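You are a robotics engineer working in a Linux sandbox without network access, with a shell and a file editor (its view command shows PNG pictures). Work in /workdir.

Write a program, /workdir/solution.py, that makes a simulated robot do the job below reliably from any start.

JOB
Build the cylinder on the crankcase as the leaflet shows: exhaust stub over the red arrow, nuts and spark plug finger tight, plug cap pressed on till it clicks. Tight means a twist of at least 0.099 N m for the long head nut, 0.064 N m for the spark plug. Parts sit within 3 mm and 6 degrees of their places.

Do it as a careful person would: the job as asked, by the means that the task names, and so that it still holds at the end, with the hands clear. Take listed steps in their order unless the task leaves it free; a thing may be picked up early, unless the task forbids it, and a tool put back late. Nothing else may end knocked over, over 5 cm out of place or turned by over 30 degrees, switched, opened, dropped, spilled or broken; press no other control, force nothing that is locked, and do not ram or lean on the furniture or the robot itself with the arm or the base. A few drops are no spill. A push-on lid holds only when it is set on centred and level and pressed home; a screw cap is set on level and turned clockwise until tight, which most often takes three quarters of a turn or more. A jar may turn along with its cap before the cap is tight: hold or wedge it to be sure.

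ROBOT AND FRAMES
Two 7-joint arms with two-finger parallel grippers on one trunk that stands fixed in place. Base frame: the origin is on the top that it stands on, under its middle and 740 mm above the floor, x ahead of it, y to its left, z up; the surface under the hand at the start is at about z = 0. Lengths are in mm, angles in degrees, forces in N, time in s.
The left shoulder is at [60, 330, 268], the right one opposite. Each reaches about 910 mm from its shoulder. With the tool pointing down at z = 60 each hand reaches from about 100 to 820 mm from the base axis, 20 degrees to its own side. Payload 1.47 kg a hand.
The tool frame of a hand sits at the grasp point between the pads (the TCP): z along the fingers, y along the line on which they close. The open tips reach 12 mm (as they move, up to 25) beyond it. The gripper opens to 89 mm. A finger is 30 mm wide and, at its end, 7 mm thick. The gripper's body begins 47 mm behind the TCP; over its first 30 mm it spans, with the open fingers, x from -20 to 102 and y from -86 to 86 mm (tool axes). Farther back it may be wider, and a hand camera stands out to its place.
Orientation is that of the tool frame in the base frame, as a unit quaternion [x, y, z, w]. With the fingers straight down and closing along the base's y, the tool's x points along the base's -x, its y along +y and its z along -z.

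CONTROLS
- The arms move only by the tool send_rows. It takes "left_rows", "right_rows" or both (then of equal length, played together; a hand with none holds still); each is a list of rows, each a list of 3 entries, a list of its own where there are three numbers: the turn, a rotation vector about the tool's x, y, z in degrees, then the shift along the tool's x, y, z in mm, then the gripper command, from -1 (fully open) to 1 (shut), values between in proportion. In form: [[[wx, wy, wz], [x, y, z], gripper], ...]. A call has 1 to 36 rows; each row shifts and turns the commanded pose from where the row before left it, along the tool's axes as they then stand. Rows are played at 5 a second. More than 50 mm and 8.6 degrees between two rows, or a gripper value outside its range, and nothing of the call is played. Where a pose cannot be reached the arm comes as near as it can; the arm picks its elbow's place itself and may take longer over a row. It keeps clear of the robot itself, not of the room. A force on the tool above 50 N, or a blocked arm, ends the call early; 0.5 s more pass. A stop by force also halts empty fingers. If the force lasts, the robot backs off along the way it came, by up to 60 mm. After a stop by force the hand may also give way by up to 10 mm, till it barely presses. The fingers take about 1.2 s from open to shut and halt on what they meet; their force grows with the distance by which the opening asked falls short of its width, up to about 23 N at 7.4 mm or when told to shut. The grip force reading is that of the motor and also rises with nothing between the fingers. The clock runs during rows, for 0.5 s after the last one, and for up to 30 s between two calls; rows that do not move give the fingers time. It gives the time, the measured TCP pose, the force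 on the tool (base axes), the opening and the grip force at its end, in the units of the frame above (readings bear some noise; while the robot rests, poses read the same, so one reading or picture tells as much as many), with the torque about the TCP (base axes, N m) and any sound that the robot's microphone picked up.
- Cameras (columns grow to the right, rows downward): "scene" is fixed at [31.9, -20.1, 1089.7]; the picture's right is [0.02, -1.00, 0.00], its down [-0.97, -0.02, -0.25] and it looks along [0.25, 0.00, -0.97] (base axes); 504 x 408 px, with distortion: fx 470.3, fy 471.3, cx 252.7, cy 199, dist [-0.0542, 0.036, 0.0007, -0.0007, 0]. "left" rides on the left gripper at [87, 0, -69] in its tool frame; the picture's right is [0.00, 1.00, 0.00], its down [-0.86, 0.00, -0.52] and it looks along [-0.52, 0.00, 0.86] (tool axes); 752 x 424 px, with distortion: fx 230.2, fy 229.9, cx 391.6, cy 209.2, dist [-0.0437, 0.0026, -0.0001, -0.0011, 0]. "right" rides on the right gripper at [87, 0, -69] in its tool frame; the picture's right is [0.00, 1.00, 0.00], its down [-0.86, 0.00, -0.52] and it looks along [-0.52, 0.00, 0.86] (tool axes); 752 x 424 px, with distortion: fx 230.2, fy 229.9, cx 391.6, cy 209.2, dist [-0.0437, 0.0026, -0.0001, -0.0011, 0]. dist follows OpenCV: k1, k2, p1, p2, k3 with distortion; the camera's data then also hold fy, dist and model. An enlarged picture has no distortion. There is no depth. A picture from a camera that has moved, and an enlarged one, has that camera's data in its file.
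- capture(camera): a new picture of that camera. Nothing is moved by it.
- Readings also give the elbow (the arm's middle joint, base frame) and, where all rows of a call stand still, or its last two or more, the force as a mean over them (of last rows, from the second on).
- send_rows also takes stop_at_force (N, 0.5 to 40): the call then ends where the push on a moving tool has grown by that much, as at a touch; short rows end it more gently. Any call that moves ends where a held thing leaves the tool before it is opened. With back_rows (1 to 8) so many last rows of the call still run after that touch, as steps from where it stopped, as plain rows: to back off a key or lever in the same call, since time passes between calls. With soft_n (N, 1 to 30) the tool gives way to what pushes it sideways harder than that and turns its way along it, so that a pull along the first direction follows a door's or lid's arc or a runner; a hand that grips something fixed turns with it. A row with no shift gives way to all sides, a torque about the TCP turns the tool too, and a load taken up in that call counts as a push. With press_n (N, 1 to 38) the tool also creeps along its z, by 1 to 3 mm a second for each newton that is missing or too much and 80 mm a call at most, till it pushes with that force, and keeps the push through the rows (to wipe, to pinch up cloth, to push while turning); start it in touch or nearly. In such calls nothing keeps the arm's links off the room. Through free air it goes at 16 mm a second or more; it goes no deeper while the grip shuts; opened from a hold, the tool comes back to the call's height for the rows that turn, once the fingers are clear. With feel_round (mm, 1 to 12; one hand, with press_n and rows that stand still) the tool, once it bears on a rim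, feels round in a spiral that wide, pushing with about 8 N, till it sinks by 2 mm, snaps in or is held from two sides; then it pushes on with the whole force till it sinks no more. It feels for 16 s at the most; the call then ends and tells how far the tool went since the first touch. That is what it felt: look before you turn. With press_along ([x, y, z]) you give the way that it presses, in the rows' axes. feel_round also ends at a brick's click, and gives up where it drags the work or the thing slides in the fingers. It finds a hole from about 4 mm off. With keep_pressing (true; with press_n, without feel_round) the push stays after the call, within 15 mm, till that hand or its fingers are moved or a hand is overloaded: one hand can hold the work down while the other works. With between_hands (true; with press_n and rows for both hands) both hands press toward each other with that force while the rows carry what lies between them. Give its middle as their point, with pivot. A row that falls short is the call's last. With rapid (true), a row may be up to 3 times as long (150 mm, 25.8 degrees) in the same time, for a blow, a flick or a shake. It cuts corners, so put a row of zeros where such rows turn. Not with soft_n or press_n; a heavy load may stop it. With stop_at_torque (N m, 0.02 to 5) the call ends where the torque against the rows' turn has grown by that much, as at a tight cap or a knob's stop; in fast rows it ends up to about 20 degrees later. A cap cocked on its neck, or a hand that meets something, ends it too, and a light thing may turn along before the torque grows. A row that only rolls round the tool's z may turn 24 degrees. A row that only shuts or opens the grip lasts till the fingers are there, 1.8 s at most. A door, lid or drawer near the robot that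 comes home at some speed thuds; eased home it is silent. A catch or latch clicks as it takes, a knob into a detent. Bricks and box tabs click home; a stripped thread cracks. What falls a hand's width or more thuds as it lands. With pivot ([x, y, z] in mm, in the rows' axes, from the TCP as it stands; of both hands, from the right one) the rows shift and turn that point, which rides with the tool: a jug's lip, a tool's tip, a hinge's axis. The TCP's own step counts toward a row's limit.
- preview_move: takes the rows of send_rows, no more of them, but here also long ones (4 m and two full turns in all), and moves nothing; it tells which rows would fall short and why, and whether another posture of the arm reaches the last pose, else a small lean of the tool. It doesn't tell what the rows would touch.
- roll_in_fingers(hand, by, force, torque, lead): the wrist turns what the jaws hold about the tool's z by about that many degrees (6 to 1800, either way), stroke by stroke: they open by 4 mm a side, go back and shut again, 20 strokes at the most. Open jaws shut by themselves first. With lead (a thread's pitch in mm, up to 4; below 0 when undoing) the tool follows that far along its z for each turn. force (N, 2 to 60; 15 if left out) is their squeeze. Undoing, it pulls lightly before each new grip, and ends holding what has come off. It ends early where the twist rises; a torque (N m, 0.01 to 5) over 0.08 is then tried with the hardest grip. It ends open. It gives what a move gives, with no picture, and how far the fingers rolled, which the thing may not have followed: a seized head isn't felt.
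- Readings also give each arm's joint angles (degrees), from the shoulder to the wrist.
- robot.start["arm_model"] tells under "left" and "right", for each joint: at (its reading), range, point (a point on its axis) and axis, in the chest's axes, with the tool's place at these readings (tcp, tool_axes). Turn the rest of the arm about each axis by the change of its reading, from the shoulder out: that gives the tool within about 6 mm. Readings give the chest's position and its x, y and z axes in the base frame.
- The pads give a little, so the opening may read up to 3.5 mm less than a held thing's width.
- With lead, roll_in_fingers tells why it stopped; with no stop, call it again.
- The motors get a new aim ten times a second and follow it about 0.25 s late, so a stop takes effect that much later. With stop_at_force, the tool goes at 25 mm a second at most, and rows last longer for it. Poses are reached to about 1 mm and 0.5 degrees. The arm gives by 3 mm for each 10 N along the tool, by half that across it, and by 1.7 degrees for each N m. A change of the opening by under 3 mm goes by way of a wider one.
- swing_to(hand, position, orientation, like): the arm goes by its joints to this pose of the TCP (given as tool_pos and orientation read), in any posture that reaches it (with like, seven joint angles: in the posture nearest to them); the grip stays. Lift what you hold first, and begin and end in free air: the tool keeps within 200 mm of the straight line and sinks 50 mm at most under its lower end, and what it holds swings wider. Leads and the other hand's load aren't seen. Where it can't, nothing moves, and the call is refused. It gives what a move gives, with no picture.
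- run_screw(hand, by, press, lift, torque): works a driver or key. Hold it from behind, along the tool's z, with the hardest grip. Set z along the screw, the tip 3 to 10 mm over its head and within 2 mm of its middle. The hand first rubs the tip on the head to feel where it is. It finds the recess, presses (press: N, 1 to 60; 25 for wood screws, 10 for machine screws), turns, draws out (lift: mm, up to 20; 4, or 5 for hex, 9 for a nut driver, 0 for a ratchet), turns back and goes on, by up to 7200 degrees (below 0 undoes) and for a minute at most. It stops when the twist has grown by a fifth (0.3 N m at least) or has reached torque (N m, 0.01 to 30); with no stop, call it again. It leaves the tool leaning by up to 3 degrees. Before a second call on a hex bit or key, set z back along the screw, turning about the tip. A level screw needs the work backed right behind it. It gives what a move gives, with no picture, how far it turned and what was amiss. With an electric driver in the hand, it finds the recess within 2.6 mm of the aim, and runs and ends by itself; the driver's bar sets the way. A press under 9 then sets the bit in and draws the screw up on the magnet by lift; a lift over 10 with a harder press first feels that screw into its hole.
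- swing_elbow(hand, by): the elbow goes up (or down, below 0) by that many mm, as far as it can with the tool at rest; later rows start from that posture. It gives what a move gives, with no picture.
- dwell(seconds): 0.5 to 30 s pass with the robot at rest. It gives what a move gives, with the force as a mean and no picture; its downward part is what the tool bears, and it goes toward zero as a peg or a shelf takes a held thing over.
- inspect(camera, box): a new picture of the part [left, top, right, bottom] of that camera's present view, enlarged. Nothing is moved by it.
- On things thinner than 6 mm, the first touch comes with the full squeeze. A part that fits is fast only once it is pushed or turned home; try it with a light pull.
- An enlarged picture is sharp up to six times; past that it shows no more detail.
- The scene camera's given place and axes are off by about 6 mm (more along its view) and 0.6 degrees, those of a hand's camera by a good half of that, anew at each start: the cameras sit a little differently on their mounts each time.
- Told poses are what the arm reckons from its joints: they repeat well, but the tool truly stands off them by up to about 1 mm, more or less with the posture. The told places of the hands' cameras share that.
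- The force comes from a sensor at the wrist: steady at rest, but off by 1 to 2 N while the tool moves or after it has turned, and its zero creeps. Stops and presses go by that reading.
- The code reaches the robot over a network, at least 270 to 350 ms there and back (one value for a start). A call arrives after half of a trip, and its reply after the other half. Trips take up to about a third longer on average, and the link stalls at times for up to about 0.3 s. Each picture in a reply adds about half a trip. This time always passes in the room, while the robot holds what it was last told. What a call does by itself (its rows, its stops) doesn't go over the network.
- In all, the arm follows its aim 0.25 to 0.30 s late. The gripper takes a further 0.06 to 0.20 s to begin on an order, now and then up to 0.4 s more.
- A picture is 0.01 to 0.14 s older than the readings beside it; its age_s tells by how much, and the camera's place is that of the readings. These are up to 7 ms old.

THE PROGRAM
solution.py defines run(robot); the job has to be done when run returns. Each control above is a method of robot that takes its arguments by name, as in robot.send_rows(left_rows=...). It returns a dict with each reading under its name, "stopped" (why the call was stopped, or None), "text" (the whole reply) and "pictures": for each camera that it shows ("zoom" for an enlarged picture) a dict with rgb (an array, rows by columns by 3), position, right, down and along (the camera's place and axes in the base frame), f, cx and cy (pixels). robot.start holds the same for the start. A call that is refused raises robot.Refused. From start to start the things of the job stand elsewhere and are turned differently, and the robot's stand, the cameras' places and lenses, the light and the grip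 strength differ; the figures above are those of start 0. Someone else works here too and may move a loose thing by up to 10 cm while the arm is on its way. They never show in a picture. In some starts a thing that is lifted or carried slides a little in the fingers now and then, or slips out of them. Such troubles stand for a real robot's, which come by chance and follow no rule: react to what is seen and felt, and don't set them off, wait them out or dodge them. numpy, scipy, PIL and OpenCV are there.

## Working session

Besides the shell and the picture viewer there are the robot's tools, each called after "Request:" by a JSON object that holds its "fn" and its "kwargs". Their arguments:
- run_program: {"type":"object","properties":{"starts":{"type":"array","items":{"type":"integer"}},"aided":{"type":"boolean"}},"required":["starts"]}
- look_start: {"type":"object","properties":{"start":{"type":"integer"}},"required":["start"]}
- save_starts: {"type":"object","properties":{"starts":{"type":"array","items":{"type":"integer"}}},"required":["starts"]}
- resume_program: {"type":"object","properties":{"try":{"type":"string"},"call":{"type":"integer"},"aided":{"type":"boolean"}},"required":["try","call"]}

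Start 0 reads:
time: 0.0
left_tool_pos: [513.7, 32.1, 306.2]
left_orientation: [-0.001, 1.0, 0.001, -0.001]
left_wrist_force: [0.0, 0.0, 0.0]
left_wrist_torque: [0.0, 0.0, 0.0]
left_finger_gap: 88.8
left_finger_force: 0.0
left_joint angles: [5.4, 14.9, 32.8, 87.9, -8.2, 79.7, -141.1]
left_elbow: [175.1, 291.1, 539.8]
right_tool_pos: [428.2, -280.8, 361.2]
right_orientation: [0.0, 1.0, 0.0, 0.0]
right_wrist_force: [0.0, 0.0, 0.0]
right_wrist_torque: [0.0, 0.0, 0.0]
right_finger_gap: 88.8
right_finger_force: 0.0
right_joint angles: [88.5, -45.9, -51.4, 112.8, -34.5, 98.3, -138.2]
right_elbow: [96.0, -518.0, 496.1]
chest position: [0.0, 0.1, 268.0]
chest axes: [[1.0, 0.0004, 0.0], [-0.0004, 1.0, 0.0], [0.0, 0.0, 1.0]]
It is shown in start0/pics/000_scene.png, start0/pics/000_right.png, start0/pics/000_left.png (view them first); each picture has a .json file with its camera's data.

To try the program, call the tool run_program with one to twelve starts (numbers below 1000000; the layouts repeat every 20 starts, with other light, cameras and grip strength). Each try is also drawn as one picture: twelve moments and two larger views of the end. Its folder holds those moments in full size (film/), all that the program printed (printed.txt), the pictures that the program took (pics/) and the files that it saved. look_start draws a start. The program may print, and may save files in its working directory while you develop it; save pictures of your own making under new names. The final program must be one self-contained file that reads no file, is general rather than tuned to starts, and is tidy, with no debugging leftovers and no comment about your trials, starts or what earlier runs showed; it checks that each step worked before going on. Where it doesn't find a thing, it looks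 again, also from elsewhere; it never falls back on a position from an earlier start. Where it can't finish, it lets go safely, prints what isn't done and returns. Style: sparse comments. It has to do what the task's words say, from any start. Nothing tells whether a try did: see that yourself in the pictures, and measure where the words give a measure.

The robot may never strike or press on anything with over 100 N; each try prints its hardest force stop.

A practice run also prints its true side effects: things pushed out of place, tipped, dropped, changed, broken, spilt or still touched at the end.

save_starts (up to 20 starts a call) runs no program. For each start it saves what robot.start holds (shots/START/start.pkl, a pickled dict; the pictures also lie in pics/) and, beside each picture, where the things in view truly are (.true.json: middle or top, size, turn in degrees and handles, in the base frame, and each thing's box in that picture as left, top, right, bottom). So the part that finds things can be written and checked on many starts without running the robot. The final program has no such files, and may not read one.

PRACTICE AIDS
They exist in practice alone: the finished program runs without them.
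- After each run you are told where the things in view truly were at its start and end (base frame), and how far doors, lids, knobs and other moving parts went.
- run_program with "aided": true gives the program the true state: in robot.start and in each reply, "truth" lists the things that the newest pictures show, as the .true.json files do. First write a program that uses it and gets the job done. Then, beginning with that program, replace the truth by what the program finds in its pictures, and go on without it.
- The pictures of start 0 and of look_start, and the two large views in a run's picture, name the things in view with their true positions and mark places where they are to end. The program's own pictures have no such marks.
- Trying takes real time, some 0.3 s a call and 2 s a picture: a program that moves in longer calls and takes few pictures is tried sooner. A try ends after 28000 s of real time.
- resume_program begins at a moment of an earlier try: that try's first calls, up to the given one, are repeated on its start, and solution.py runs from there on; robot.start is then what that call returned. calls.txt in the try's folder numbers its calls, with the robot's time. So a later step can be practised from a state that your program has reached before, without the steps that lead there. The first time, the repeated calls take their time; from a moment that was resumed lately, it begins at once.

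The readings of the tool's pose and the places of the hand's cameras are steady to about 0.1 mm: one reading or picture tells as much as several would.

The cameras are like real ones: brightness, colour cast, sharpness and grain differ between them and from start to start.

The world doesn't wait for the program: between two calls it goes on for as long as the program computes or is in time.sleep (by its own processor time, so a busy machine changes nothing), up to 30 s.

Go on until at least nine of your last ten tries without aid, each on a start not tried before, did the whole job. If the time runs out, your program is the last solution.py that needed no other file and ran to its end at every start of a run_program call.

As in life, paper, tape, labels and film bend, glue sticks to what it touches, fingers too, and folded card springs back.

```bash
cd /workdir && ls -laR . | head -50 && cat start0/pics/*.json
```

```text
.:
total 16
drwxr-xr-x  4 agent agent 4096 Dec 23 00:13 .
drwxr-xr-x 22 root  root  4096 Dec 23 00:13 ..
drwxr-xr-x  2 agent agent 4096 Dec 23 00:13 pics
drwxr-xr-x  3 agent agent 4096 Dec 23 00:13 start0

./pics:
total 8
drwxr-xr-x 2 agent agent 4096 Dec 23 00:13 .
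drwxr-xr-x 4 agent agent 4096 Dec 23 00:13 ..

./start0:
total 12
drwxr-xr-x 3 agent agent 4096 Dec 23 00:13 .
drwxr-xr-x 4 agent agent 4096 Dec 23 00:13 ..
drwxr-xr-x 2 agent agent 4096 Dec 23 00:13 pics

./start0/pics:
total 1140
drwxr-xr-x 2 agent agent   4096 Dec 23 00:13 .
drwxr-xr-x 3 agent agent   4096 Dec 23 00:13 ..
-rw-r--r-- 1 agent agent    271 Jan  1  1970 000_left.json
-rw-r--r-- 1 agent agent 395667 Jan  1  1970 000_left.png
-rw-r--r-- 1 agent agent    275 Jan  1  1970 000_right.json
-rw-r--r-- 1 agent agent 412972 Jan  1  1970 000_right.png
-rw-r--r-- 1 agent agent    273 Jan  1  1970 000_scene.json
-rw-r--r-- 1 agent agent 333033 Jan  1  1970 000_scene.png
{"position": [427.8, 32.0, 376.5], "right": [-0.0033, 1.0, 0.0011], "down": [0.8559, 0.0022, 0.5171], "along": [0.5171, 0.0026, -0.8559], "f": 230.2, "cx": 391.6, "cy": 209.2, "fy": 229.9, "dist": [-0.0437, 0.0026, -0.0001, -0.0011, 0], "model": "radial", "age_s": 0.041}{"position": [340.6, -281.1, 430.4], "right": [-0.0001, 1.0, -0.0005], "down": [0.8549, 0.0005, 0.5188], "along": [0.5188, -0.0004, -0.8549], "f": 230.2, "cx": 391.6, "cy": 209.2, "fy": 229.9, "dist": [-0.0437, 0.0026, -0.0001, -0.0011, 0], "model": "radial", "age_s": 0.039}{"position": [31.9, -20.1, 1089.7], "right": [0.0194, -0.9998, 0.0], "down": [-0.9687, -0.0188, -0.2475], "along": [0.2474, 0.0048, -0.9689], "f": 470.3, "cx": 252.7, "cy": 199.0, "fy": 471.3, "dist": [-0.0542, 0.036, 0.0007, -0.0007, 0], "model": "radial", "age_s": 0.045}
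```

View /workdir/start0/pics/000_scene.png

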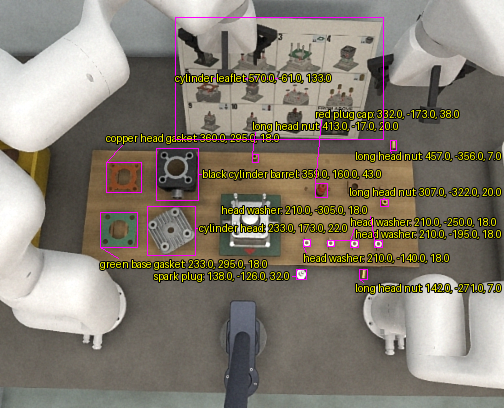

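View /workdir/start0/pics/000_right.png

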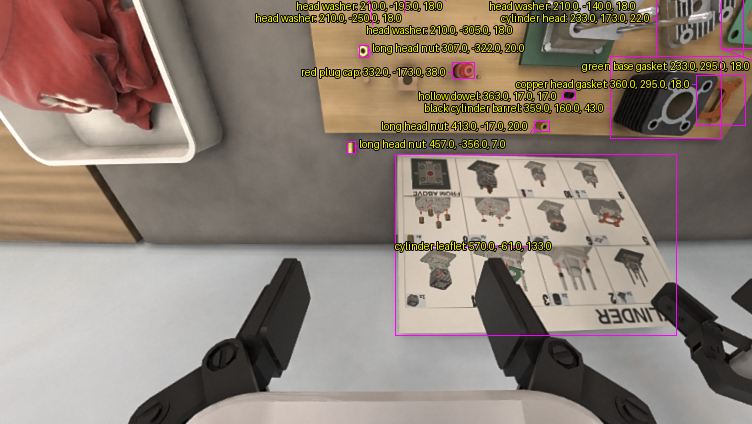

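View /workdir/start0/pics/000_left.png

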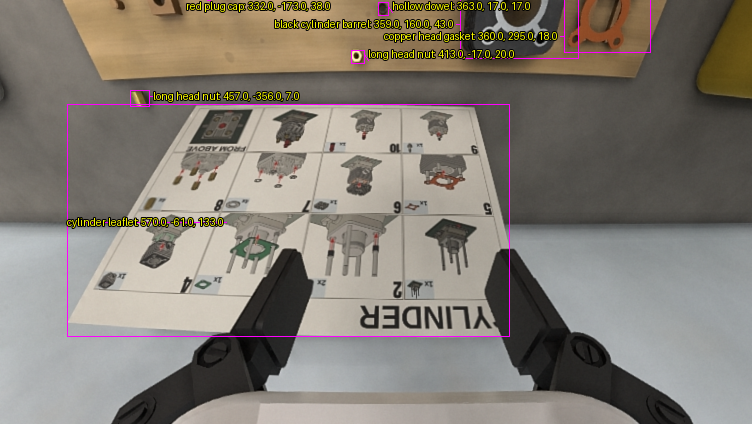

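Request:
{"fn": "save_starts", "kwargs": {"starts": [0,1,2,3,4,5,6,7,8,9,10,11,12,13,14,15,16,17,18,19]}}

```text
shots/0: start.pkl, pics/000_scene.true.json, pics/000_right.true.json, pics/000_left.true.json
shots/1: start.pkl, pics/000_scene.true.json, pics/000_right.true.json, pics/000_left.true.json
shots/2: start.pkl, pics/000_scene.true.json, pics/000_right.true.json, pics/000_left.true.json
shots/3: start.pkl, pics/000_scene.true.json, pics/000_right.true.json, pics/000_left.true.json
shots/4: start.pkl, pics/000_scene.true.json, pics/000_right.true.json, pics/000_left.true.json
shots/5: start.pkl, pics/000_scene.true.json, pics/000_right.true.json, pics/000_left.true.json
shots/6: start.pkl, pics/000_scene.true.json, pics/000_right.true.json, pics/000_left.true.json
shots/7: start.pkl, pics/000_scene.true.json, pics/000_right.true.json, pics/000_left.true.json
shots/8: start.pkl, pics/000_scene.true.json, pics/000_right.true.json, pics/000_left.true.json
shots/9: start.pkl, pics/000_scene.true.json, pics/000_right.true.json, pics/000_left.true.json
shots/10: start.pkl, pics/000_scene.true.json, pics/000_right.true.json, pics/000_left.true.json
shots/11: start.pkl, pics/000_scene.true.json, pics/000_right.true.json, pics/000_left.true.json
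shots/12: start.pkl, pics/000_scene.true.json, pics/000_right.true.json, pics/000_left.true.json
shots/13: start.pkl, pics/000_scene.true.json, pics/000_right.true.json, pics/000_left.true.json
shots/14: start.pkl, pics/000_scene.true.json, pics/000_right.true.json, pics/000_left.true.json
shots/15: start.pkl, pics/000_scene.true.json, pics/000_right.true.json, pics/000_left.true.json
shots/16: start.pkl, pics/000_scene.true.json, pics/000_right.true.json, pics/000_left.true.json
shots/17: start.pkl, pics/000_scene.true.json, pics/000_right.true.json, pics/000_left.true.json
shots/18: start.pkl, pics/000_scene.true.json, pics/000_right.true.json, pics/000_left.true.json
shots/19: start.pkl, pics/000_scene.true.json, pics/000_right.true.json, pics/000_left.true.json
```

Request:
{"fn": "look_start", "kwargs": {"start": 1}}

```text
time: 0.0
left_tool_pos: [386.3, 64.2, 313.9]
left_orientation: [0.0, 1.0, 0.0, 0.0]
left_wrist_force: [0.0, 0.0, 0.0]
left_wrist_torque: [0.0, 0.0, 0.0]
left_finger_gap: 88.8
left_finger_force: 0.1
left_joint angles: [39.4, -11.3, -0.2, 114.9, 0.0, 76.5, -140.8]
left_elbow: [54.9, 334.0, 565.9]
right_tool_pos: [457.7, -360.8, 296.4]
right_orientation: [0.0, 1.0, 0.0, 0.0]
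right_wrist_force: [0.0, 0.0, 0.0]
right_wrist_torque: [0.0, 0.0, 0.0]
right_finger_gap: 88.8
right_finger_force: 0.1
right_joint angles: [-69.7, -29.2, 53.1, 120.6, 23.4, 78.9, 154.8]
right_elbow: [59.0, -207.0, 539.1]
chest position: [-0.0, -0.1, 267.9]
chest axes: [[1.0, 0.0, 0.0], [0.0, 1.0, 0.0], [0.0, 0.0, 1.0]]
pictures: runs/002_start1/pics/000_scene.png, runs/002_start1/pics/000_right.png, runs/002_start1/pics/000_left.png
```

```bash
cd /workdir && cat shots/0/pics/000_scene.true.json; echo; cat shots/0/pics/000_right.true.json; echo; python3 -c "
import pickle
d=pickle.load(open('shots/0/start.pkl','rb'))
for k,v in d.items():
    if k!='pictures': print(k,':',v)
for k,v in d['pictures'].items():
    print(k,{a:(b if a!='rgb' else b.shape) for a,b in v.items()})
"; nproc; free -g; python3 --version; pip list 2>/dev/null
```

```text
{"time_s": 0.0, "things": [{"name": "green base gasket", "centre": [233.0, 295.0, 18.0], "size": [80.0, 80.0, 1.0], "yaw": -90.0, "tilt": 0, "foot_top_z": [17.0, 18.0], "box": [100, 212, 137, 247]}, {"name": "black cylinder barrel", "centre": [359.0, 160.0, 43.0], "size": [90.0, 106.0, 66.0], "yaw": -90.0, "tilt": 0, "foot_top_z": [10.0, 76.0], "box": [156, 148, 198, 200]}, {"name": "copper head gasket", "centre": [360.0, 295.0, 18.0], "size": [76.0, 76.0, 1.0], "yaw": -90.0, "tilt": 0, "foot_top_z": [17.0, 18.0], "box": [106, 162, 141, 192]}, {"name": "cylinder head", "centre": [233.0, 173.0, 22.0], "size": [88.0, 88.0, 24.0], "yaw": 122.0, "tilt": 0, "foot_top_z": [10.0, 34.0], "box": [147, 206, 195, 255]}, {"name": "hollow dowel", "centre": [363.0, 17.0, 17.0], "size": [11.0, 11.0, 14.0], "yaw": -82.0, "tilt": 0, "foot_top_z": [10.0, 24.0]}, {"name": "head washer", "centre": [210.0, -140.0, 18.0], "size": [16.0, 16.0, 2.0], "yaw":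 -90.0, "tilt": 0, "foot_top_z": [17.0, 19.0], "box": [303, 239, 310, 246]}, {"name": "head washer", "centre": [210.0, -195.0, 18.0], "size": [16.0, 16.0, 2.0], "yaw": -90.0, "tilt": 0, "foot_top_z": [17.0, 19.0], "box": [327, 240, 334, 246]}, {"name": "head washer", "centre": [210.0, -250.0, 18.0], "size": [16.0, 16.0, 2.0], "yaw": -90.0, "tilt": 0, "foot_top_z": [17.0, 19.0], "box": [350, 240, 358, 247]}, {"name": "head washer", "centre": [210.0, -305.0, 18.0], "size": [16.0, 16.0, 2.0], "yaw": -90.0, "tilt": 0, "foot_top_z": [17.0, 19.0], "box": [374, 240, 382, 247]}, {"name": "long head nut", "centre": [142.0, -271.0, 7.0], "size": [13.0, 15.0, 20.0], "yaw": 82.0, "tilt": 90, "foot_top_z": [-3.0, 16.0], "box": [359, 269, 367, 279]}, {"name": "long head nut", "centre": [307.0, -322.0, 20.0], "size": [13.0, 15.0, 20.0], "yaw": 155.0, "tilt": 0, "foot_top_z": [10.0, 30.0], "box": [380, 199, 388, 206]}, {"name": "long head nut", "centre": [457.0, -356.0, 7.0], "size": [13.0, 15.0, 20.0], "yaw": 87.0, "tilt": 90, "foot_top_z": [-3.0, 16.0], "box": [390, 140, 396, 150]}, {"name": "long head nut", "centre": [413.0, -17.0, 20.0], "size": [13.0, 15.0, 20.0], "yaw": 122.0, "tilt": 0, "foot_top_z": [10.0, 30.0], "box": [252, 154, 258, 162]}, {"name": "spark plug", "centre": [138.0, -126.0, 32.0], "size": [21.0, 24.0, 64.0], "yaw": 120.0, "tilt": 0, "foot_top_z": [0.0, 64.0], "box": [296, 269, 306, 279]}, {"name": "red plug cap", "centre": [332.0, -173.0, 38.0], "size": [20.0, 20.0, 56.0], "yaw": 31.0, "tilt": 0, "foot_top_z": [10.0, 66.0], "box": [315, 183, 327, 197]}, {"name": "cylinder leaflet", "centre": [570.0, -61.0, 133.0], "size": [420.0, 193.0, 265.0], "yaw": -91.0, "tilt": 0, "foot_top_z": [0.0, 265.0], "box": [175, 17, 383, 139]}]}
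{"time_s": 0.0, "things": [{"name": "green base gasket", "centre": [233.0, 295.0, 18.0], "size": [80.0, 80.0, 1.0], "yaw": -90.0, "tilt": 0, "foot_top_z": [17.0, 18.0], "box": [721, -14, 783, 48]}, {"name": "black cylinder barrel", "centre": [359.0, 160.0, 43.0], "size": [90.0, 106.0, 66.0], "yaw": -90.0, "tilt": 0, "foot_top_z": [10.0, 76.0], "box": [610, 56, 721, 138]}, {"name": "copper head gasket", "centre": [360.0, 295.0, 18.0], "size": [76.0, 76.0, 1.0], "yaw": -90.0, "tilt": 0, "foot_top_z": [17.0, 18.0], "box": [696, 75, 745, 125]}, {"name": "cylinder head", "centre": [233.0, 173.0, 22.0], "size": [88.0, 88.0, 24.0], "yaw": 122.0, "tilt": 0, "foot_top_z": [10.0, 34.0], "box": [656, -22, 743, 56]}, {"name": "hollow dowel", "centre": [363.0, 17.0, 17.0], "size": [11.0, 11.0, 14.0], "yaw": -82.0, "tilt": 0, "foot_top_z": [10.0, 24.0], "box": [563, 91, 575, 99]}, {"name": "head washer", "centre": [210.0, -140.0, 18.0], "size": [16.0, 16.0, 2.0], "yaw": -90.0, "tilt": 0, "foot_top_z": [17.0, 19.0], "box": [489, -35, 503, -22]}, {"name": "head washer", "centre": [210.0, -195.0, 18.0], "size": [16.0, 16.0, 2.0], "yaw": -90.0, "tilt": 0, "foot_top_z": [17.0, 19.0], "box": [449, -36, 461, -24]}, {"name": "head washer", "centre": [210.0, -250.0, 18.0], "size": [16.0, 16.0, 2.0], "yaw": -90.0, "tilt": 0, "foot_top_z": [17.0, 19.0], "box": [408, -37, 420, -25]}, {"name": "head washer", "centre": [210.0, -305.0, 18.0], "size": [16.0, 16.0, 2.0], "yaw": -90.0, "tilt": 0, "foot_top_z": [17.0, 19.0], "box": [366, -37, 378, -25]}, {"name": "long head nut", "centre": [142.0, -271.0, 7.0], "size": [13.0, 15.0, 20.0], "yaw": 82.0, "tilt": 90, "foot_top_z": [-3.0, 16.0]}, {"name": "long head nut", "centre": [307.0, -322.0, 20.0], "size": [13.0, 15.0, 20.0], "yaw": 155.0, "tilt": 0, "foot_top_z":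 [10.0, 30.0], "box": [359, 45, 368, 57]}, {"name": "long head nut", "centre": [457.0, -356.0, 7.0], "size": [13.0, 15.0, 20.0], "yaw": 87.0, "tilt": 90, "foot_top_z": [-3.0, 16.0], "box": [347, 141, 355, 153]}, {"name": "long head nut", "centre": [413.0, -17.0, 20.0], "size": [13.0, 15.0, 20.0], "yaw": 122.0, "tilt": 0, "foot_top_z": [10.0, 30.0], "box": [534, 121, 549, 131]}, {"name": "spark plug", "centre": [138.0, -126.0, 32.0], "size": [21.0, 24.0, 64.0], "yaw": 120.0, "tilt": 0, "foot_top_z": [0.0, 64.0]}, {"name": "red plug cap", "centre": [332.0, -173.0, 38.0], "size": [20.0, 20.0, 56.0], "yaw": 31.0, "tilt": 0, "foot_top_z": [10.0, 66.0], "box": [452, 62, 474, 78]}, {"name": "cylinder leaflet", "centre": [570.0, -61.0, 133.0], "size": [420.0, 193.0, 265.0], "yaw": -91.0, "tilt": 0, "foot_top_z": [0.0, 265.0], "box": [395, 154, 676, 335]}]}
stopped : None
text : time: 0.0
left_tool_pos: [513.7, 32.1, 306.2]
left_orientation: [-0.001, 1.0, 0.001, -0.001]
left_wrist_force: [0.0, 0.0, 0.0]
left_wrist_torque: [0.0, 0.0, 0.0]
left_finger_gap: 88.8
left_finger_force: 0.0
left_joint angles: [5.4, 14.9, 32.8, 87.9, -8.2, 79.7, -141.1]
left_elbow: [175.1, 291.1, 539.8]
right_tool_pos: [428.2, -280.8, 361.2]
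right_orientation: [0.0, 1.0, 0.0, 0.0]
right_wrist_force: [0.0, 0.0, 0.0]
right_wrist_torque: [0.0, 0.0, 0.0]
right_finger_gap: 88.8
right_finger_force: 0.0
right_joint angles: [88.5, -45.9, -51.4, 112.8, -34.5, 98.3, -138.2]
right_elbow: [96.0, -518.0, 496.1]
chest position: [0.0, 0.1, 268.0]
chest axes: [[1.0, 0.0004, 0.0], [-0.0004, 1.0, 0.0], [0.0, 0.0, 1.0]]
time : 0.0
left_tool_pos : [513.7, 32.1, 306.2]
left_orientation : [-0.001, 1.0, 0.001, -0.001]
left_wrist_force : [0.0, 0.0, 0.0]
left_wrist_torque : [0.0, 0.0, 0.0]
left_finger_gap : 88.8
left_finger_force : 0.0
left_joint angles : [5.4, 14.9, 32.8, 87.9, -8.2, 79.7, -141.1]
left_elbow : [175.1, 291.1, 539.8]
right_tool_pos : [428.2, -280.8, 361.2]
right_orientation : [0.0, 1.0, 0.0, 0.0]
right_wrist_force : [0.0, 0.0, 0.0]
right_wrist_torque : [0.0, 0.0, 0.0]
right_finger_gap : 88.8
right_finger_force : 0.0
right_joint angles : [88.5, -45.9, -51.4, 112.8, -34.5, 98.3, -138.2]
right_elbow : [96.0, -518.0, 496.1]
chest position : [0.0, 0.1, 268.0]
chest axes : [[1.0, 0.0004, 0.0], [-0.0004, 1.0, 0.0], [0.0, 0.0, 1.0]]
arm_model : {'left': {'at': [5.44, 14.94, 32.78, 87.9, -8.16, 79.7, -141.06], 'range': [[-175.0, 175.0], [-116.0, 118.0], [-175.0, 175.0], [-3.0, 181.0], [-175.0, 175.0], [-95.0, 178.0], [-175.0, 175.0]], 'point': [[60.0, 330.0, 0.0], [60.0, 330.0, 0.0], [135.2, 322.8, 283.1], [175.0, 290.5, 271.8], [455.1, 79.2, 285.1], [455.1, 79.2, 285.1], [514.2, 31.7, 188.0]], 'axis': [[0.0, 0.0, -1.0], [0.0949, 0.9955, 0.0], [-0.2567, 0.0245, -0.9662], [0.6005, 0.7874, -0.1396], [-0.7662, 0.6165, 0.1812], [0.6269, 0.7791, 0.0001], [0.0018, -0.0016, 1.0]], 'slides': [False, False, False, False, False, False, False], 'tcp': [513.9, 32.0, 38.2], 'tool_axes': [[-1.0, -0.0021, 0.0018], [-0.0021, 1.0, 0.0016], [-0.0018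, 0.0016, -1.0]]}, 'right': {'at': [88.48, -45.86, -51.38, 112.76, -34.53, 98.25, -138.2], 'range': [[-175.0, 175.0], [-116.0, 118.0], [-175.0, 175.0], [-3.0, 181.0], [-175.0, 175.0], [-95.0, 178.0], [-175.0, 175.0]], 'point': [[60.0, -330.0, 0.0], [60.0, -330.0, 0.0], [54.4, -540.2, 204.1], [96.0, -518.5, 227.6], [371.3, -331.6, 340.0], [371.3, -331.6, 340.0], [428.0, -281.0, 243.0]], 'axis': [[0.0, 0.0, 1.0], [-0.9996, 0.0266, 0.0], [-0.0191, -0.7174, 0.6964], [-0.6095, 0.5605, 0.5607], [0.7382, 0.6591, 0.1436], [-0.666, 0.746, -0.0003], [0.0003, -0.0001, -1.0]], 'slides': [False, False, False, False, False, False, False], 'tcp': [428.0, -281.0, 93.2], 'tool_axes': [[-1.0, 0.0007, -0.0003], [0.0007, 1.0, -0.0001], [0.0003, -0.0001, -1.0]]}}
scene {'position': array([  31.9,  -20.1, 1089.7]), 'right': array([ 0.0194, -0.9998,  0.    ]), 'down': array([-0.9687, -0.0188, -0.2475]), 'along': array([ 0.2474,  0.0048, -0.9689]), 'f': 470.3, 'cx': 252.7, 'cy': 199.0, 'fy': 471.3, 'dist': array([-0.0542,  0.036 ,  0.0007, -0.0007,  0.    ]), 'model': 'radial', 'age_s': 0.045, 'rgb': (408, 504, 3)}
right {'position': array([ 340.6, -281.1,  430.4]), 'right': array([-1.e-04,  1.e+00, -5.e-04]), 'down': array([8.549e-01, 5.000e-04, 5.188e-01]), 'along': array([ 5.188e-01, -4.000e-04, -8.549e-01]), 'f': 230.2, 'cx': 391.6, 'cy': 209.2, 'fy': 229.9, 'dist': array([-0.0437,  0.0026, -0.0001, -0.0011,  0.    ]), 'model': 'radial', 'age_s': 0.039, 'rgb': (424, 752, 3)}
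left {'position': array([427.8,  32. , 376.5]), 'right': array([-0.0033,  1.    ,  0.0011]), 'down': array([0.8559, 0.0022, 0.5171]), 'along': array([ 0.5171,  0.0026, -0.8559]), 'f': 230.2, 'cx': 391.6, 'cy': 209.2, 'fy': 229.9, 'dist': array([-0.0437,  0.0026, -0.0001, -0.0011,  0.    ]), 'model': 'radial', 'age_s': 0.041, 'rgb': (424, 752, 3)}
2
               total        used        free      shared  buff/cache   available
Mem:               3           0           3           0           0           3
Swap:              0           0           0
Python 3.13.15
```

View /workdir/runs/002_start1/pics/000_scene.png

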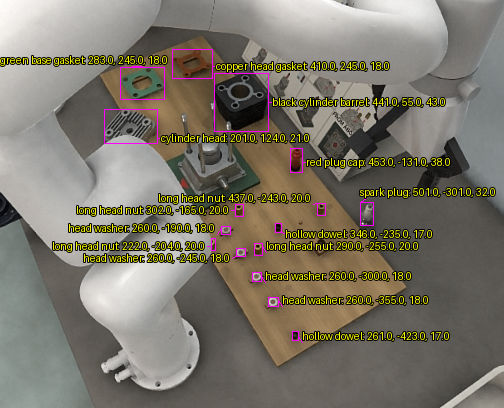

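```bash
cd /workdir && mkdir -p dev view && cat > dev/mont.py <<'E'
import pickle, numpy as np, cv2, json
for g in range(0,20,4):
    ims=[]
    for s in range(g,g+4):
        d=pickle.load(open(f'shots/{s}/start.pkl','rb'))
        im=d['pictures']['scene']['rgb'].copy()
        p=d['pictures']['scene']
        print(s,im.shape,p['position'],p['along'],p['f'],d['left_tool_pos'],d['right_tool_pos'],d['pictures']['left']['f'],d['pictures']['left']['rgb'].shape,d['chest position'])
        im=cv2.resize(im,(900,728),interpolation=cv2.INTER_CUBIC)
        cv2.putText(im,str(s),(10,40),0,1.3,(255,0,0),3)
        ims.append(im)
    m=np.vstack([np.hstack(ims[:2]),np.hstack(ims[2:])])
    cv2.imwrite(f'view/sc{g}.png',m[:,:,::-1])
E
python3 dev/mont.py
cat > dev/truth.py <<'E'
import json
def truth(s):
    out={}
    for c in ('scene','left','right'):
        for t in json.load(open(f'/workdir/shots/{s}/pics/000_{c}.true.json'))['things']:
            out[(t['name'],tuple(t.get('centre',t.get('top'))))]=t
    return sorted(out.values(),key=lambda t:t['name'])
if __name__=='__main__':
  for s in range(20):
    print('---',s)
    last=None
    line=''
    for t in truth(s):
        n=t['name'].split()[-1] if 'gasket' not in t['name'] else t['name'].split()[0]
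        if n!=last: line+=' | '+n
        last=n
        line+=' (%d,%d,%d y%d t%d)'%(*t['centre'],t['yaw'],t['tilt'])
    print(line)
E
python3 dev/truth.py
```

```text
0 (408, 504, 3) [  31.9  -20.1 1089.7] [ 0.2474  0.0048 -0.9689] 470.3 [513.7, 32.1, 306.2] [428.2, -280.8, 361.2] 230.2 (424, 752, 3) [0.0, 0.1, 268.0]
1 (408, 504, 3) [  51.9 -631.8  855.2] [ 0.2794  0.4777 -0.8329] 517.3 [386.3, 64.2, 313.9] [457.7, -360.8, 296.4] 230.2 (424, 752, 3) [-0.0, -0.1, 267.9]
2 (408, 504, 3) [ -784.5 -1951.7   603.5] [ 0.4853  0.8522 -0.1955] 517.3 [319.6, 24.7, 381.8] [440.6, -459.9, 372.1] 230.2 (424, 752, 3) [-0.3, 0.1, 268.0]
3 (408, 504, 3) [-93.6   4.2 783.5] [ 0.4615  0.0291 -0.8867] 264.7 [348.5, 178.7, 362.7] [382.4, -84.0, 293.0] 230.2 (424, 752, 3) [-0.2, 0.1, 268.1]
4 (408, 504, 3) [  -6.9 -397.4  884.3] [ 0.2842  0.4963 -0.8203] 419.9 [361.3, 150.6, 382.3] [354.0, -167.7, 378.0] 230.2 (424, 752, 3) [0.0, 0.0, 268.2]
5 (408, 504, 3) [ -13.2 -214.6 1032.9] [ 0.2388  0.2214 -0.9455] 501.6 [384.9, 71.2, 339.4] [369.9, -278.1, 377.8] 230.2 (424, 752, 3) [0.0, -0.0, 268.1]
6 (408, 504, 3) [  99.3 -773.   499.2] [ 0.2992  0.8616 -0.41  ] 464.9 [361.8, 150.4, 344.4] [328.6, -213.4, 375.8] 230.2 (424, 752, 3) [-0.0, 0.1, 267.8]
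7 (408, 504, 3) [ -37.8    2.7 1048.6] [ 0.2995  0.0251 -0.9538] 484.7 [371.8, 123.0, 367.0] [366.8, -136.0, 357.8] 230.2 (424, 752, 3) [-0.0, 0.1, 268.0]
8 (408, 504, 3) [-94.3  -3.5 783. ] [ 0.4533 -0.0231 -0.8911] 234.5 [317.1, 50.0, 378.4] [380.7, -262.9, 323.2] 230.2 (424, 752, 3) [-0.1, 0.1, 268.1]
9 (408, 504, 3) [ -86.6  132.2 1045. ] [ 0.3473 -0.1495 -0.9257] 487.0 [383.3, 79.8, 322.6] [374.9, -271.3, 296.5] 230.2 (424, 752, 3) [0.1, -0.2, 268.1]
10 (408, 504, 3) [ -80.5 -452.5  806.2] [ 0.404   0.5098 -0.7595] 453.0 [377.9, 102.1, 300.7] [373.2, -273.3, 346.7] 230.2 (424, 752, 3) [-0.0, -0.1, 268.0]
11 (408, 504, 3) [ 109.3 -825.4  485.5] [ 0.2413  0.8788 -0.4118] 517.3 [370.6, 127.5, 333.1] [342.2, -191.4, 337.3] 230.2 (424, 752, 3) [0.0, -0.0, 268.2]
12 (408, 504, 3) [-176.9   49.5 1076.7] [ 0.3429 -0.0114 -0.9393] 503.1 [316.2, 49.3, 367.0] [425.5, -462.0, 372.7] 230.2 (424, 752, 3) [-0.1, -0.0, 268.2]
13 (408, 504, 3) [ 111.6 -874.9  406.2] [ 0.2761  0.9118 -0.3039] 469.3 [378.0, 102.2, 342.9] [343.2, -188.7, 394.4] 230.2 (424, 752, 3) [0.0, -0.1, 267.9]
14 (408, 504, 3) [ -67.2  -34.6 1004.8] [ 0.3641  0.0269 -0.931 ] 439.9 [455.2, 84.2, 387.5] [321.2, -224.4, 367.7] 230.2 (424, 752, 3) [-0.0, 0.0, 268.0]
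15 (408, 504, 3) [ -37.8 -833.1  368.7] [ 0.4933  0.8347 -0.2447] 517.3 [385.1, 72.6, 391.5] [420.2, -279.1, 375.2] 230.2 (424, 752, 3) [0.2, -0.1, 268.0]
16 (408, 504, 3) [-130.7  -21.  1046.9] [ 0.3969  0.0146 -0.9177] 516.1 [378.0, 101.7, 317.6] [398.0, -235.6, 313.4] 230.2 (424, 752, 3) [0.1, 0.0, 268.0]
17 (408, 504, 3) [  82.5   -2.5 1067.9] [ 0.184  -0.0079 -0.9829] 374.9 [366.1, 137.4, 310.2] [412.4, -210.0, 296.2] 230.2 (424, 752, 3) [0.1, 0.0, 268.1]
18 (408, 504, 3) [  21.9  146.2 1020.1] [ 0.2103 -0.1348 -0.9683] 392.6 [348.5, 179.2, 395.2] [367.9, -134.1, 331.4] 230.2 (424, 752, 3) [-0.1, 0.1, 268.0]
19 (408, 504, 3) [ -67.9 -656.1  791.9] [ 0.4461  0.5029 -0.7403] 475.7 [462.1, 26.9, 291.9] [402.1, -444.6, 316.6] 230.2 (424, 752, 3) [-0.0, 0.0, 268.1]
--- 0
 | barrel (359,160,43 y-90 t0) | copper (360,295,18 y-90 t0) | head (233,173,22 y122 t0) | leaflet (570,-61,133 y-91 t0) | green (233,295,18 y-90 t0) | washer (210,-140,18 y-90 t0) (210,-195,18 y-90 t0) (210,-250,18 y-90 t0) (210,-305,18 y-90 t0) | dowel (363,17,17 y-82 t0) | nut (142,-271,7 y82 t90) (307,-322,20 y155 t0) (457,-356,7 y87 t90) (413,-17,20 y122 t0) | cap (332,-173,38 y31 t0) | plug (138,-126,32 y120 t0)
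--- 1
 | barrel (441,55,43 y90 t0) | copper (410,245,18 y-90 t0) | head (201,124,21 y117 t9) | green (283,245,18 y-90 t0) | washer (260,-190,18 y-90 t0) (260,-245,18 y-90 t0) (260,-300,18 y-90 t0) (260,-355,18 y-90 t0) | dowel (261,-423,17 y-162 t0) (346,-235,17 y-34 t0) | nut (290,-255,20 y167 t0) (437,-243,20 y123 t0) (302,-165,20 y-81 t0) (222,-204,20 y113 t0) | cap (453,-131,38 y7 t0) | plug (501,-301,32 y160 t0)
--- 2
 | barrel (409,160,43 y-90 t0) | copper (410,295,18 y-90 t0) | head (237,174,22 y131 t0) | green (283,295,18 y-90 t0) | washer (260,-140,18 y-90 t0) (260,-195,18 y-90 t0) (260,-250,18 y-90 t0) (260,-305,18 y-90 t0) | dowel (224,-338,17 y-136 t0) (273,-103,17 y-151 t0) | nut (356,-187,20 y125 t0) (473,-233,20 y65 t0) (177,-336,10 y8 t0) (163,-154,10 y-73 t0) | cap (241,-382,38 y-178 t0) | plug (413,-88,42 y57 t0)
--- 3
 | barrel (409,260,43 y-90 t0) | copper (410,395,18 y-90 t0) | head (201,249,21 y-115 t10) | green (283,395,18 y-90 t0) | washer (260,-40,18 y-90 t0) (260,-95,18 y-90 t0) (260,-150,18 y-90 t0) (260,-205,18 y-90 t0) | dowel (359,-11,17 y50 t0) (299,-144,17 y-46 t0) | nut (338,-269,20 y-109 t0) (180,164,10 y56 t0) (470,67,20 y-131 t0) (402,-319,7 y76 t90) | cap (290,-263,38 y-79 t0) | plug (213,-66,42 y-105 t0)
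--- 4
 | barrel (409,276,43 y47 t0) | copper (410,395,18 y-90 t0) | head (248,275,22 y-100 t0) | green (283,395,18 y-90 t0) | washer (260,-40,18 y-90 t0) (260,-95,18 y-90 t0) (260,-150,18 y-90 t0) (260,-205,18 y-90 t0) | dowel (351,-136,17 y-59 t0) (172,-22,7 y-8 t0) | nut (437,132,20 y-112 t0) (382,-33,20 y76 t0) (381,-192,20 y28 t0) (432,-17,20 y104 t0) | cap (424,-273,38 y-168 t0) | plug (419,-98,42 y-147 t0)
--- 5
 | barrel (351,176,43 y103 t0) | copper (360,295,18 y-90 t0) | head (204,182,22 y71 t0) | green (233,295,18 y-90 t0) | washer (210,-140,18 y-90 t0) (210,-195,18 y-90 t0) (210,-250,18 y-90 t0) (210,-305,18 y-90 t0) | dowel (408,-34,17 y9 t0) (144,-163,7 y-71 t0) | nut (274,-248,20 y-114 t0) (229,-399,20 y123 t0) (304,-200,20 y174 t0) (342,12,20 y-179 t0) | cap (425,-295,38 y-11 t0) | plug (117,-199,32 y99 t0)
--- 6
 | barrel (433,58,43 y-178 t0) | copper (410,345,18 y-90 t0) | head (203,192,21 y-61 t10) | green (283,345,18 y-90 t0) | washer (260,-90,18 y-90 t0) (260,-145,18 y-90 t0) (260,-200,18 y-90 t0) (260,-255,18 y-90 t0) | dowel (164,-206,7 y-4 t0) (179,30,7 y-66 t0) | nut (223,-221,20 y166 t0) (392,-311,20 y84 t0) (334,-264,20 y-177 t0) (435,-274,20 y-110 t0) | cap (464,-165,38 y-61 t0) | plug (451,-83,42 y-67 t0)
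--- 7
 | barrel (409,210,43 y-90 t0) | copper (410,345,18 y-90 t0) | head (251,217,22 y177 t0) | green (283,345,18 y-90 t0) | washer (260,-90,18 y-90 t0) (260,-145,18 y-90 t0) (260,-200,18 y-90 t0) (260,-255,18 y-90 t0) | dowel (378,-153,17 y55 t0) (172,-140,7 y-74 t0) | nut (297,-187,20 y141 t0) (353,-241,20 y90 t0) (412,26,20 y95 t0) (262,-374,7 y-5 t90) | cap (457,-321,38 y6 t0) | plug (150,-109,9 y-1 t99)
--- 8
 | barrel (359,160,43 y-90 t0) | copper (360,295,18 y-90 t0) | head (199,182,22 y69 t0) | green (233,295,18 y-90 t0) | washer (210,-140,18 y-90 t0) (210,-195,18 y-90 t0) (210,-250,18 y-90 t0) (210,-305,18 y-90 t0) | dowel (130,-126,7 y-21 t0) (444,59,7 y-173 t0) | nut (124,7,10 y168 t0) (273,-415,10 y-22 t0) (330,-182,20 y92 t0) (428,-46,20 y48 t0) | cap (305,-117,38 y-178 t0) | plug (381,16,42 y50 t0)
--- 9
 | barrel (437,187,43 y-76 t0) | copper (410,345,18 y-90 t0) | stand (300,40,93 y-90 t0) | head (275,210,22 y-90 t0) | green (283,345,18 y-90 t0) | washer (260,-90,18 y-90 t0) (260,-145,18 y-90 t0) (260,-200,18 y-90 t0) (260,-255,18 y-90 t0) | dowel (162,-61,7 y28 t0) | nut (421,-332,20 y100 t0) (504,-168,7 y-91 t90) (179,-248,10 y-99 t0) (501,-110,7 y-86 t90) | cap (287,-381,10 y-3 t90) | plug (302,-305,42 y-23 t0)
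--- 10
 | barrel (403,190,43 y21 t0) | copper (410,345,18 y-90 t0) | head (273,180,22 y91 t0) | green (283,345,18 y-90 t0) | washer (260,-90,18 y-90 t0) (260,-145,18 y-90 t0) (260,-200,18 y-90 t0) (260,-255,18 y-90 t0) | dowel (196,-101,7 y-35 t0) (470,-130,17 y1 t0) | nut (338,-287,20 y164 t0) (403,-131,20 y167 t0) (438,-227,20 y92 t0) (187,-248,10 y126 t0) | cap (200,-287,28 y45 t0) | plug (428,45,42 y-128 t0)
--- 11
 | barrel (442,191,43 y-12 t0) | copper (410,345,18 y-90 t0) | head (196,221,20 y164 t9) | green (283,345,18 y-90 t0) | washer (260,-90,18 y-90 t0) (260,-145,18 y-90 t0) (260,-200,18 y-90 t0) (260,-255,18 y-90 t0) | dowel (322,-92,17 y162 t0) (292,-292,17 y8 t0) | nut (242,138,20 y-38 t0) (442,53,20 y-49 t0) (489,-295,10 y-62 t0) (198,-146,7 y-46 t90) | cap (222,-218,38 y-160 t0) | plug (223,-279,42 y-40 t0)
--- 12
 | barrel (359,160,43 y-90 t0) | copper (360,295,18 y-90 t0) | head (122,131,18 y-66 t6) | green (233,295,18 y-90 t0) | washer (210,-140,18 y-90 t0) (210,-195,18 y-90 t0) (210,-250,18 y-90 t0) (210,-305,18 y-90 t0) | dowel (418,-28,17 y158 t0) (386,-93,17 y17 t0) | nut (178,-113,20 y7 t0) (129,-121,10 y105 t0) (371,-180,20 y-144 t0) (177,-150,20 y95 t0) | cap (239,-357,38 y-171 t0) | plug (442,-294,32 y149 t0)
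--- 13
 | barrel (362,206,43 y-1 t0) | copper (410,345,18 y-90 t0) | head (205,228,21 y-102 t11) | green (283,345,18 y-90 t0) | washer (260,-90,18 y-90 t0) (260,-145,18 y-90 t0) (260,-200,18 y-90 t0) (260,-255,18 y-90 t0) | dowel (413,-367,7 y56 t0) (491,-269,7 y-39 t0) | nut (421,87,20 y-61 t0) (433,-194,20 y41 t0) (465,-54,20 y134 t0) (365,-281,20 y-70 t0) | cap (182,-307,10 y92 t90) | plug (411,46,42 y36 t0)
--- 14
 | barrel (447,5,43 y-174 t0) | copper (410,295,18 y-90 t0) | head (346,145,22 y137 t0) | green (283,295,18 y-90 t0) | washer (260,-140,18 y-90 t0) (260,-195,18 y-90 t0) (260,-250,18 y-90 t0) (260,-305,18 y-90 t0) | dowel (461,-200,17 y80 t0) (417,-238,17 y-55 t0) | nut (448,-111,20 y-108 t0) (352,-347,20 y-163 t0) (226,-225,20 y-17 t0) (193,-150,10 y76 t0) | cap (164,-75,28 y-154 t0) | plug (200,-266,32 y-91 t0)
--- 15
 | barrel (422,200,43 y139 t0) | copper (410,345,18 y-90 t0) | head (218,214,22 y63 t0) | green (283,345,18 y-90 t0) | washer (260,-90,18 y-90 t0) (260,-145,18 y-90 t0) (260,-200,18 y-90 t0) (260,-255,18 y-90 t0) | dowel (166,-240,7 y-110 t0) (415,-357,7 y-102 t0) | nut (163,58,10 y165 t0) (448,90,20 y110 t0) (334,-267,20 y46 t0) (466,-184,20 y-60 t0) | cap (342,-339,38 y-31 t0) | plug (357,-135,42 y164 t0)
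--- 16
 | barrel (279,140,43 y10 t0) | copper (360,295,18 y-90 t0) | head (123,155,18 y-19 t7) | green (233,295,18 y-90 t0) | washer (210,-140,18 y-90 t0) (210,-195,18 y-90 t0) (210,-250,18 y-90 t0) (210,-305,18 y-90 t0) | dowel (112,-264,7 y-139 t0) (171,-334,17 y-108 t0) | nut (413,-344,20 y-100 t0) (261,-358,20 y162 t0) (411,-174,20 y110 t0) (258,-191,20 y89 t0) | cap (456,-21,21 y155 t65) | plug (388,-111,42 y-83 t0)
--- 17
 | barrel (409,210,43 y-90 t0) | copper (410,345,18 y-90 t0) | head (172,201,17 y-88 t7) | green (283,345,18 y-90 t0) | washer (260,-90,18 y-90 t0) (260,-145,18 y-90 t0) (260,-200,18 y-90 t0) (260,-255,18 y-90 t0) | dowel (356,-301,17 y-68 t0) (204,-119,7 y-100 t0) | nut (196,-301,10 y-105 t0) (451,103,20 y112 t0) (342,-331,20 y0 t0) (177,-63,10 y-122 t0) | cap (223,-82,38 y151 t0) | plug (513,-167,16 y149 t71)
--- 18
 | barrel (409,210,43 y-90 t0) | copper (410,345,18 y-90 t0) | head (202,205,21 y-52 t9) | green (283,345,18 y-90 t0) | washer (260,-90,18 y-90 t0) (260,-145,18 y-90 t0) (260,-200,18 y-90 t0) (260,-255,18 y-90 t0) | dowel (450,68,17 y117 t0) (177,51,7 y126 t0) | nut (419,-34,20 y-8 t0) (172,-189,10 y-147 t0) (314,-111,20 y146 t0) (424,-232,20 y158 t0) | cap (447,12,38 y80 t0) | plug (441,-171,42 y-155 t0)
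--- 19
 | barrel (409,110,43 y-90 t0) | copper (410,245,18 y-90 t0) | head (205,111,21 y108 t11) | green (283,245,18 y-90 t0) | washer (260,-190,18 y-90 t0) (260,-245,18 y-90 t0) (260,-300,18 y-90 t0) (260,-355,18 y-90 t0) | dowel (452,-36,17 y-155 t0) (349,-199,17 y10 t0) | nut (491,24,10 y45 t0) (190,-390,7 y-80 t90) (425,-228,20 y104 t0) (421,-305,20 y28 t0) | cap (212,-422,38 y-51 t0) | plug (354,-167,42 y-168 t0)
```

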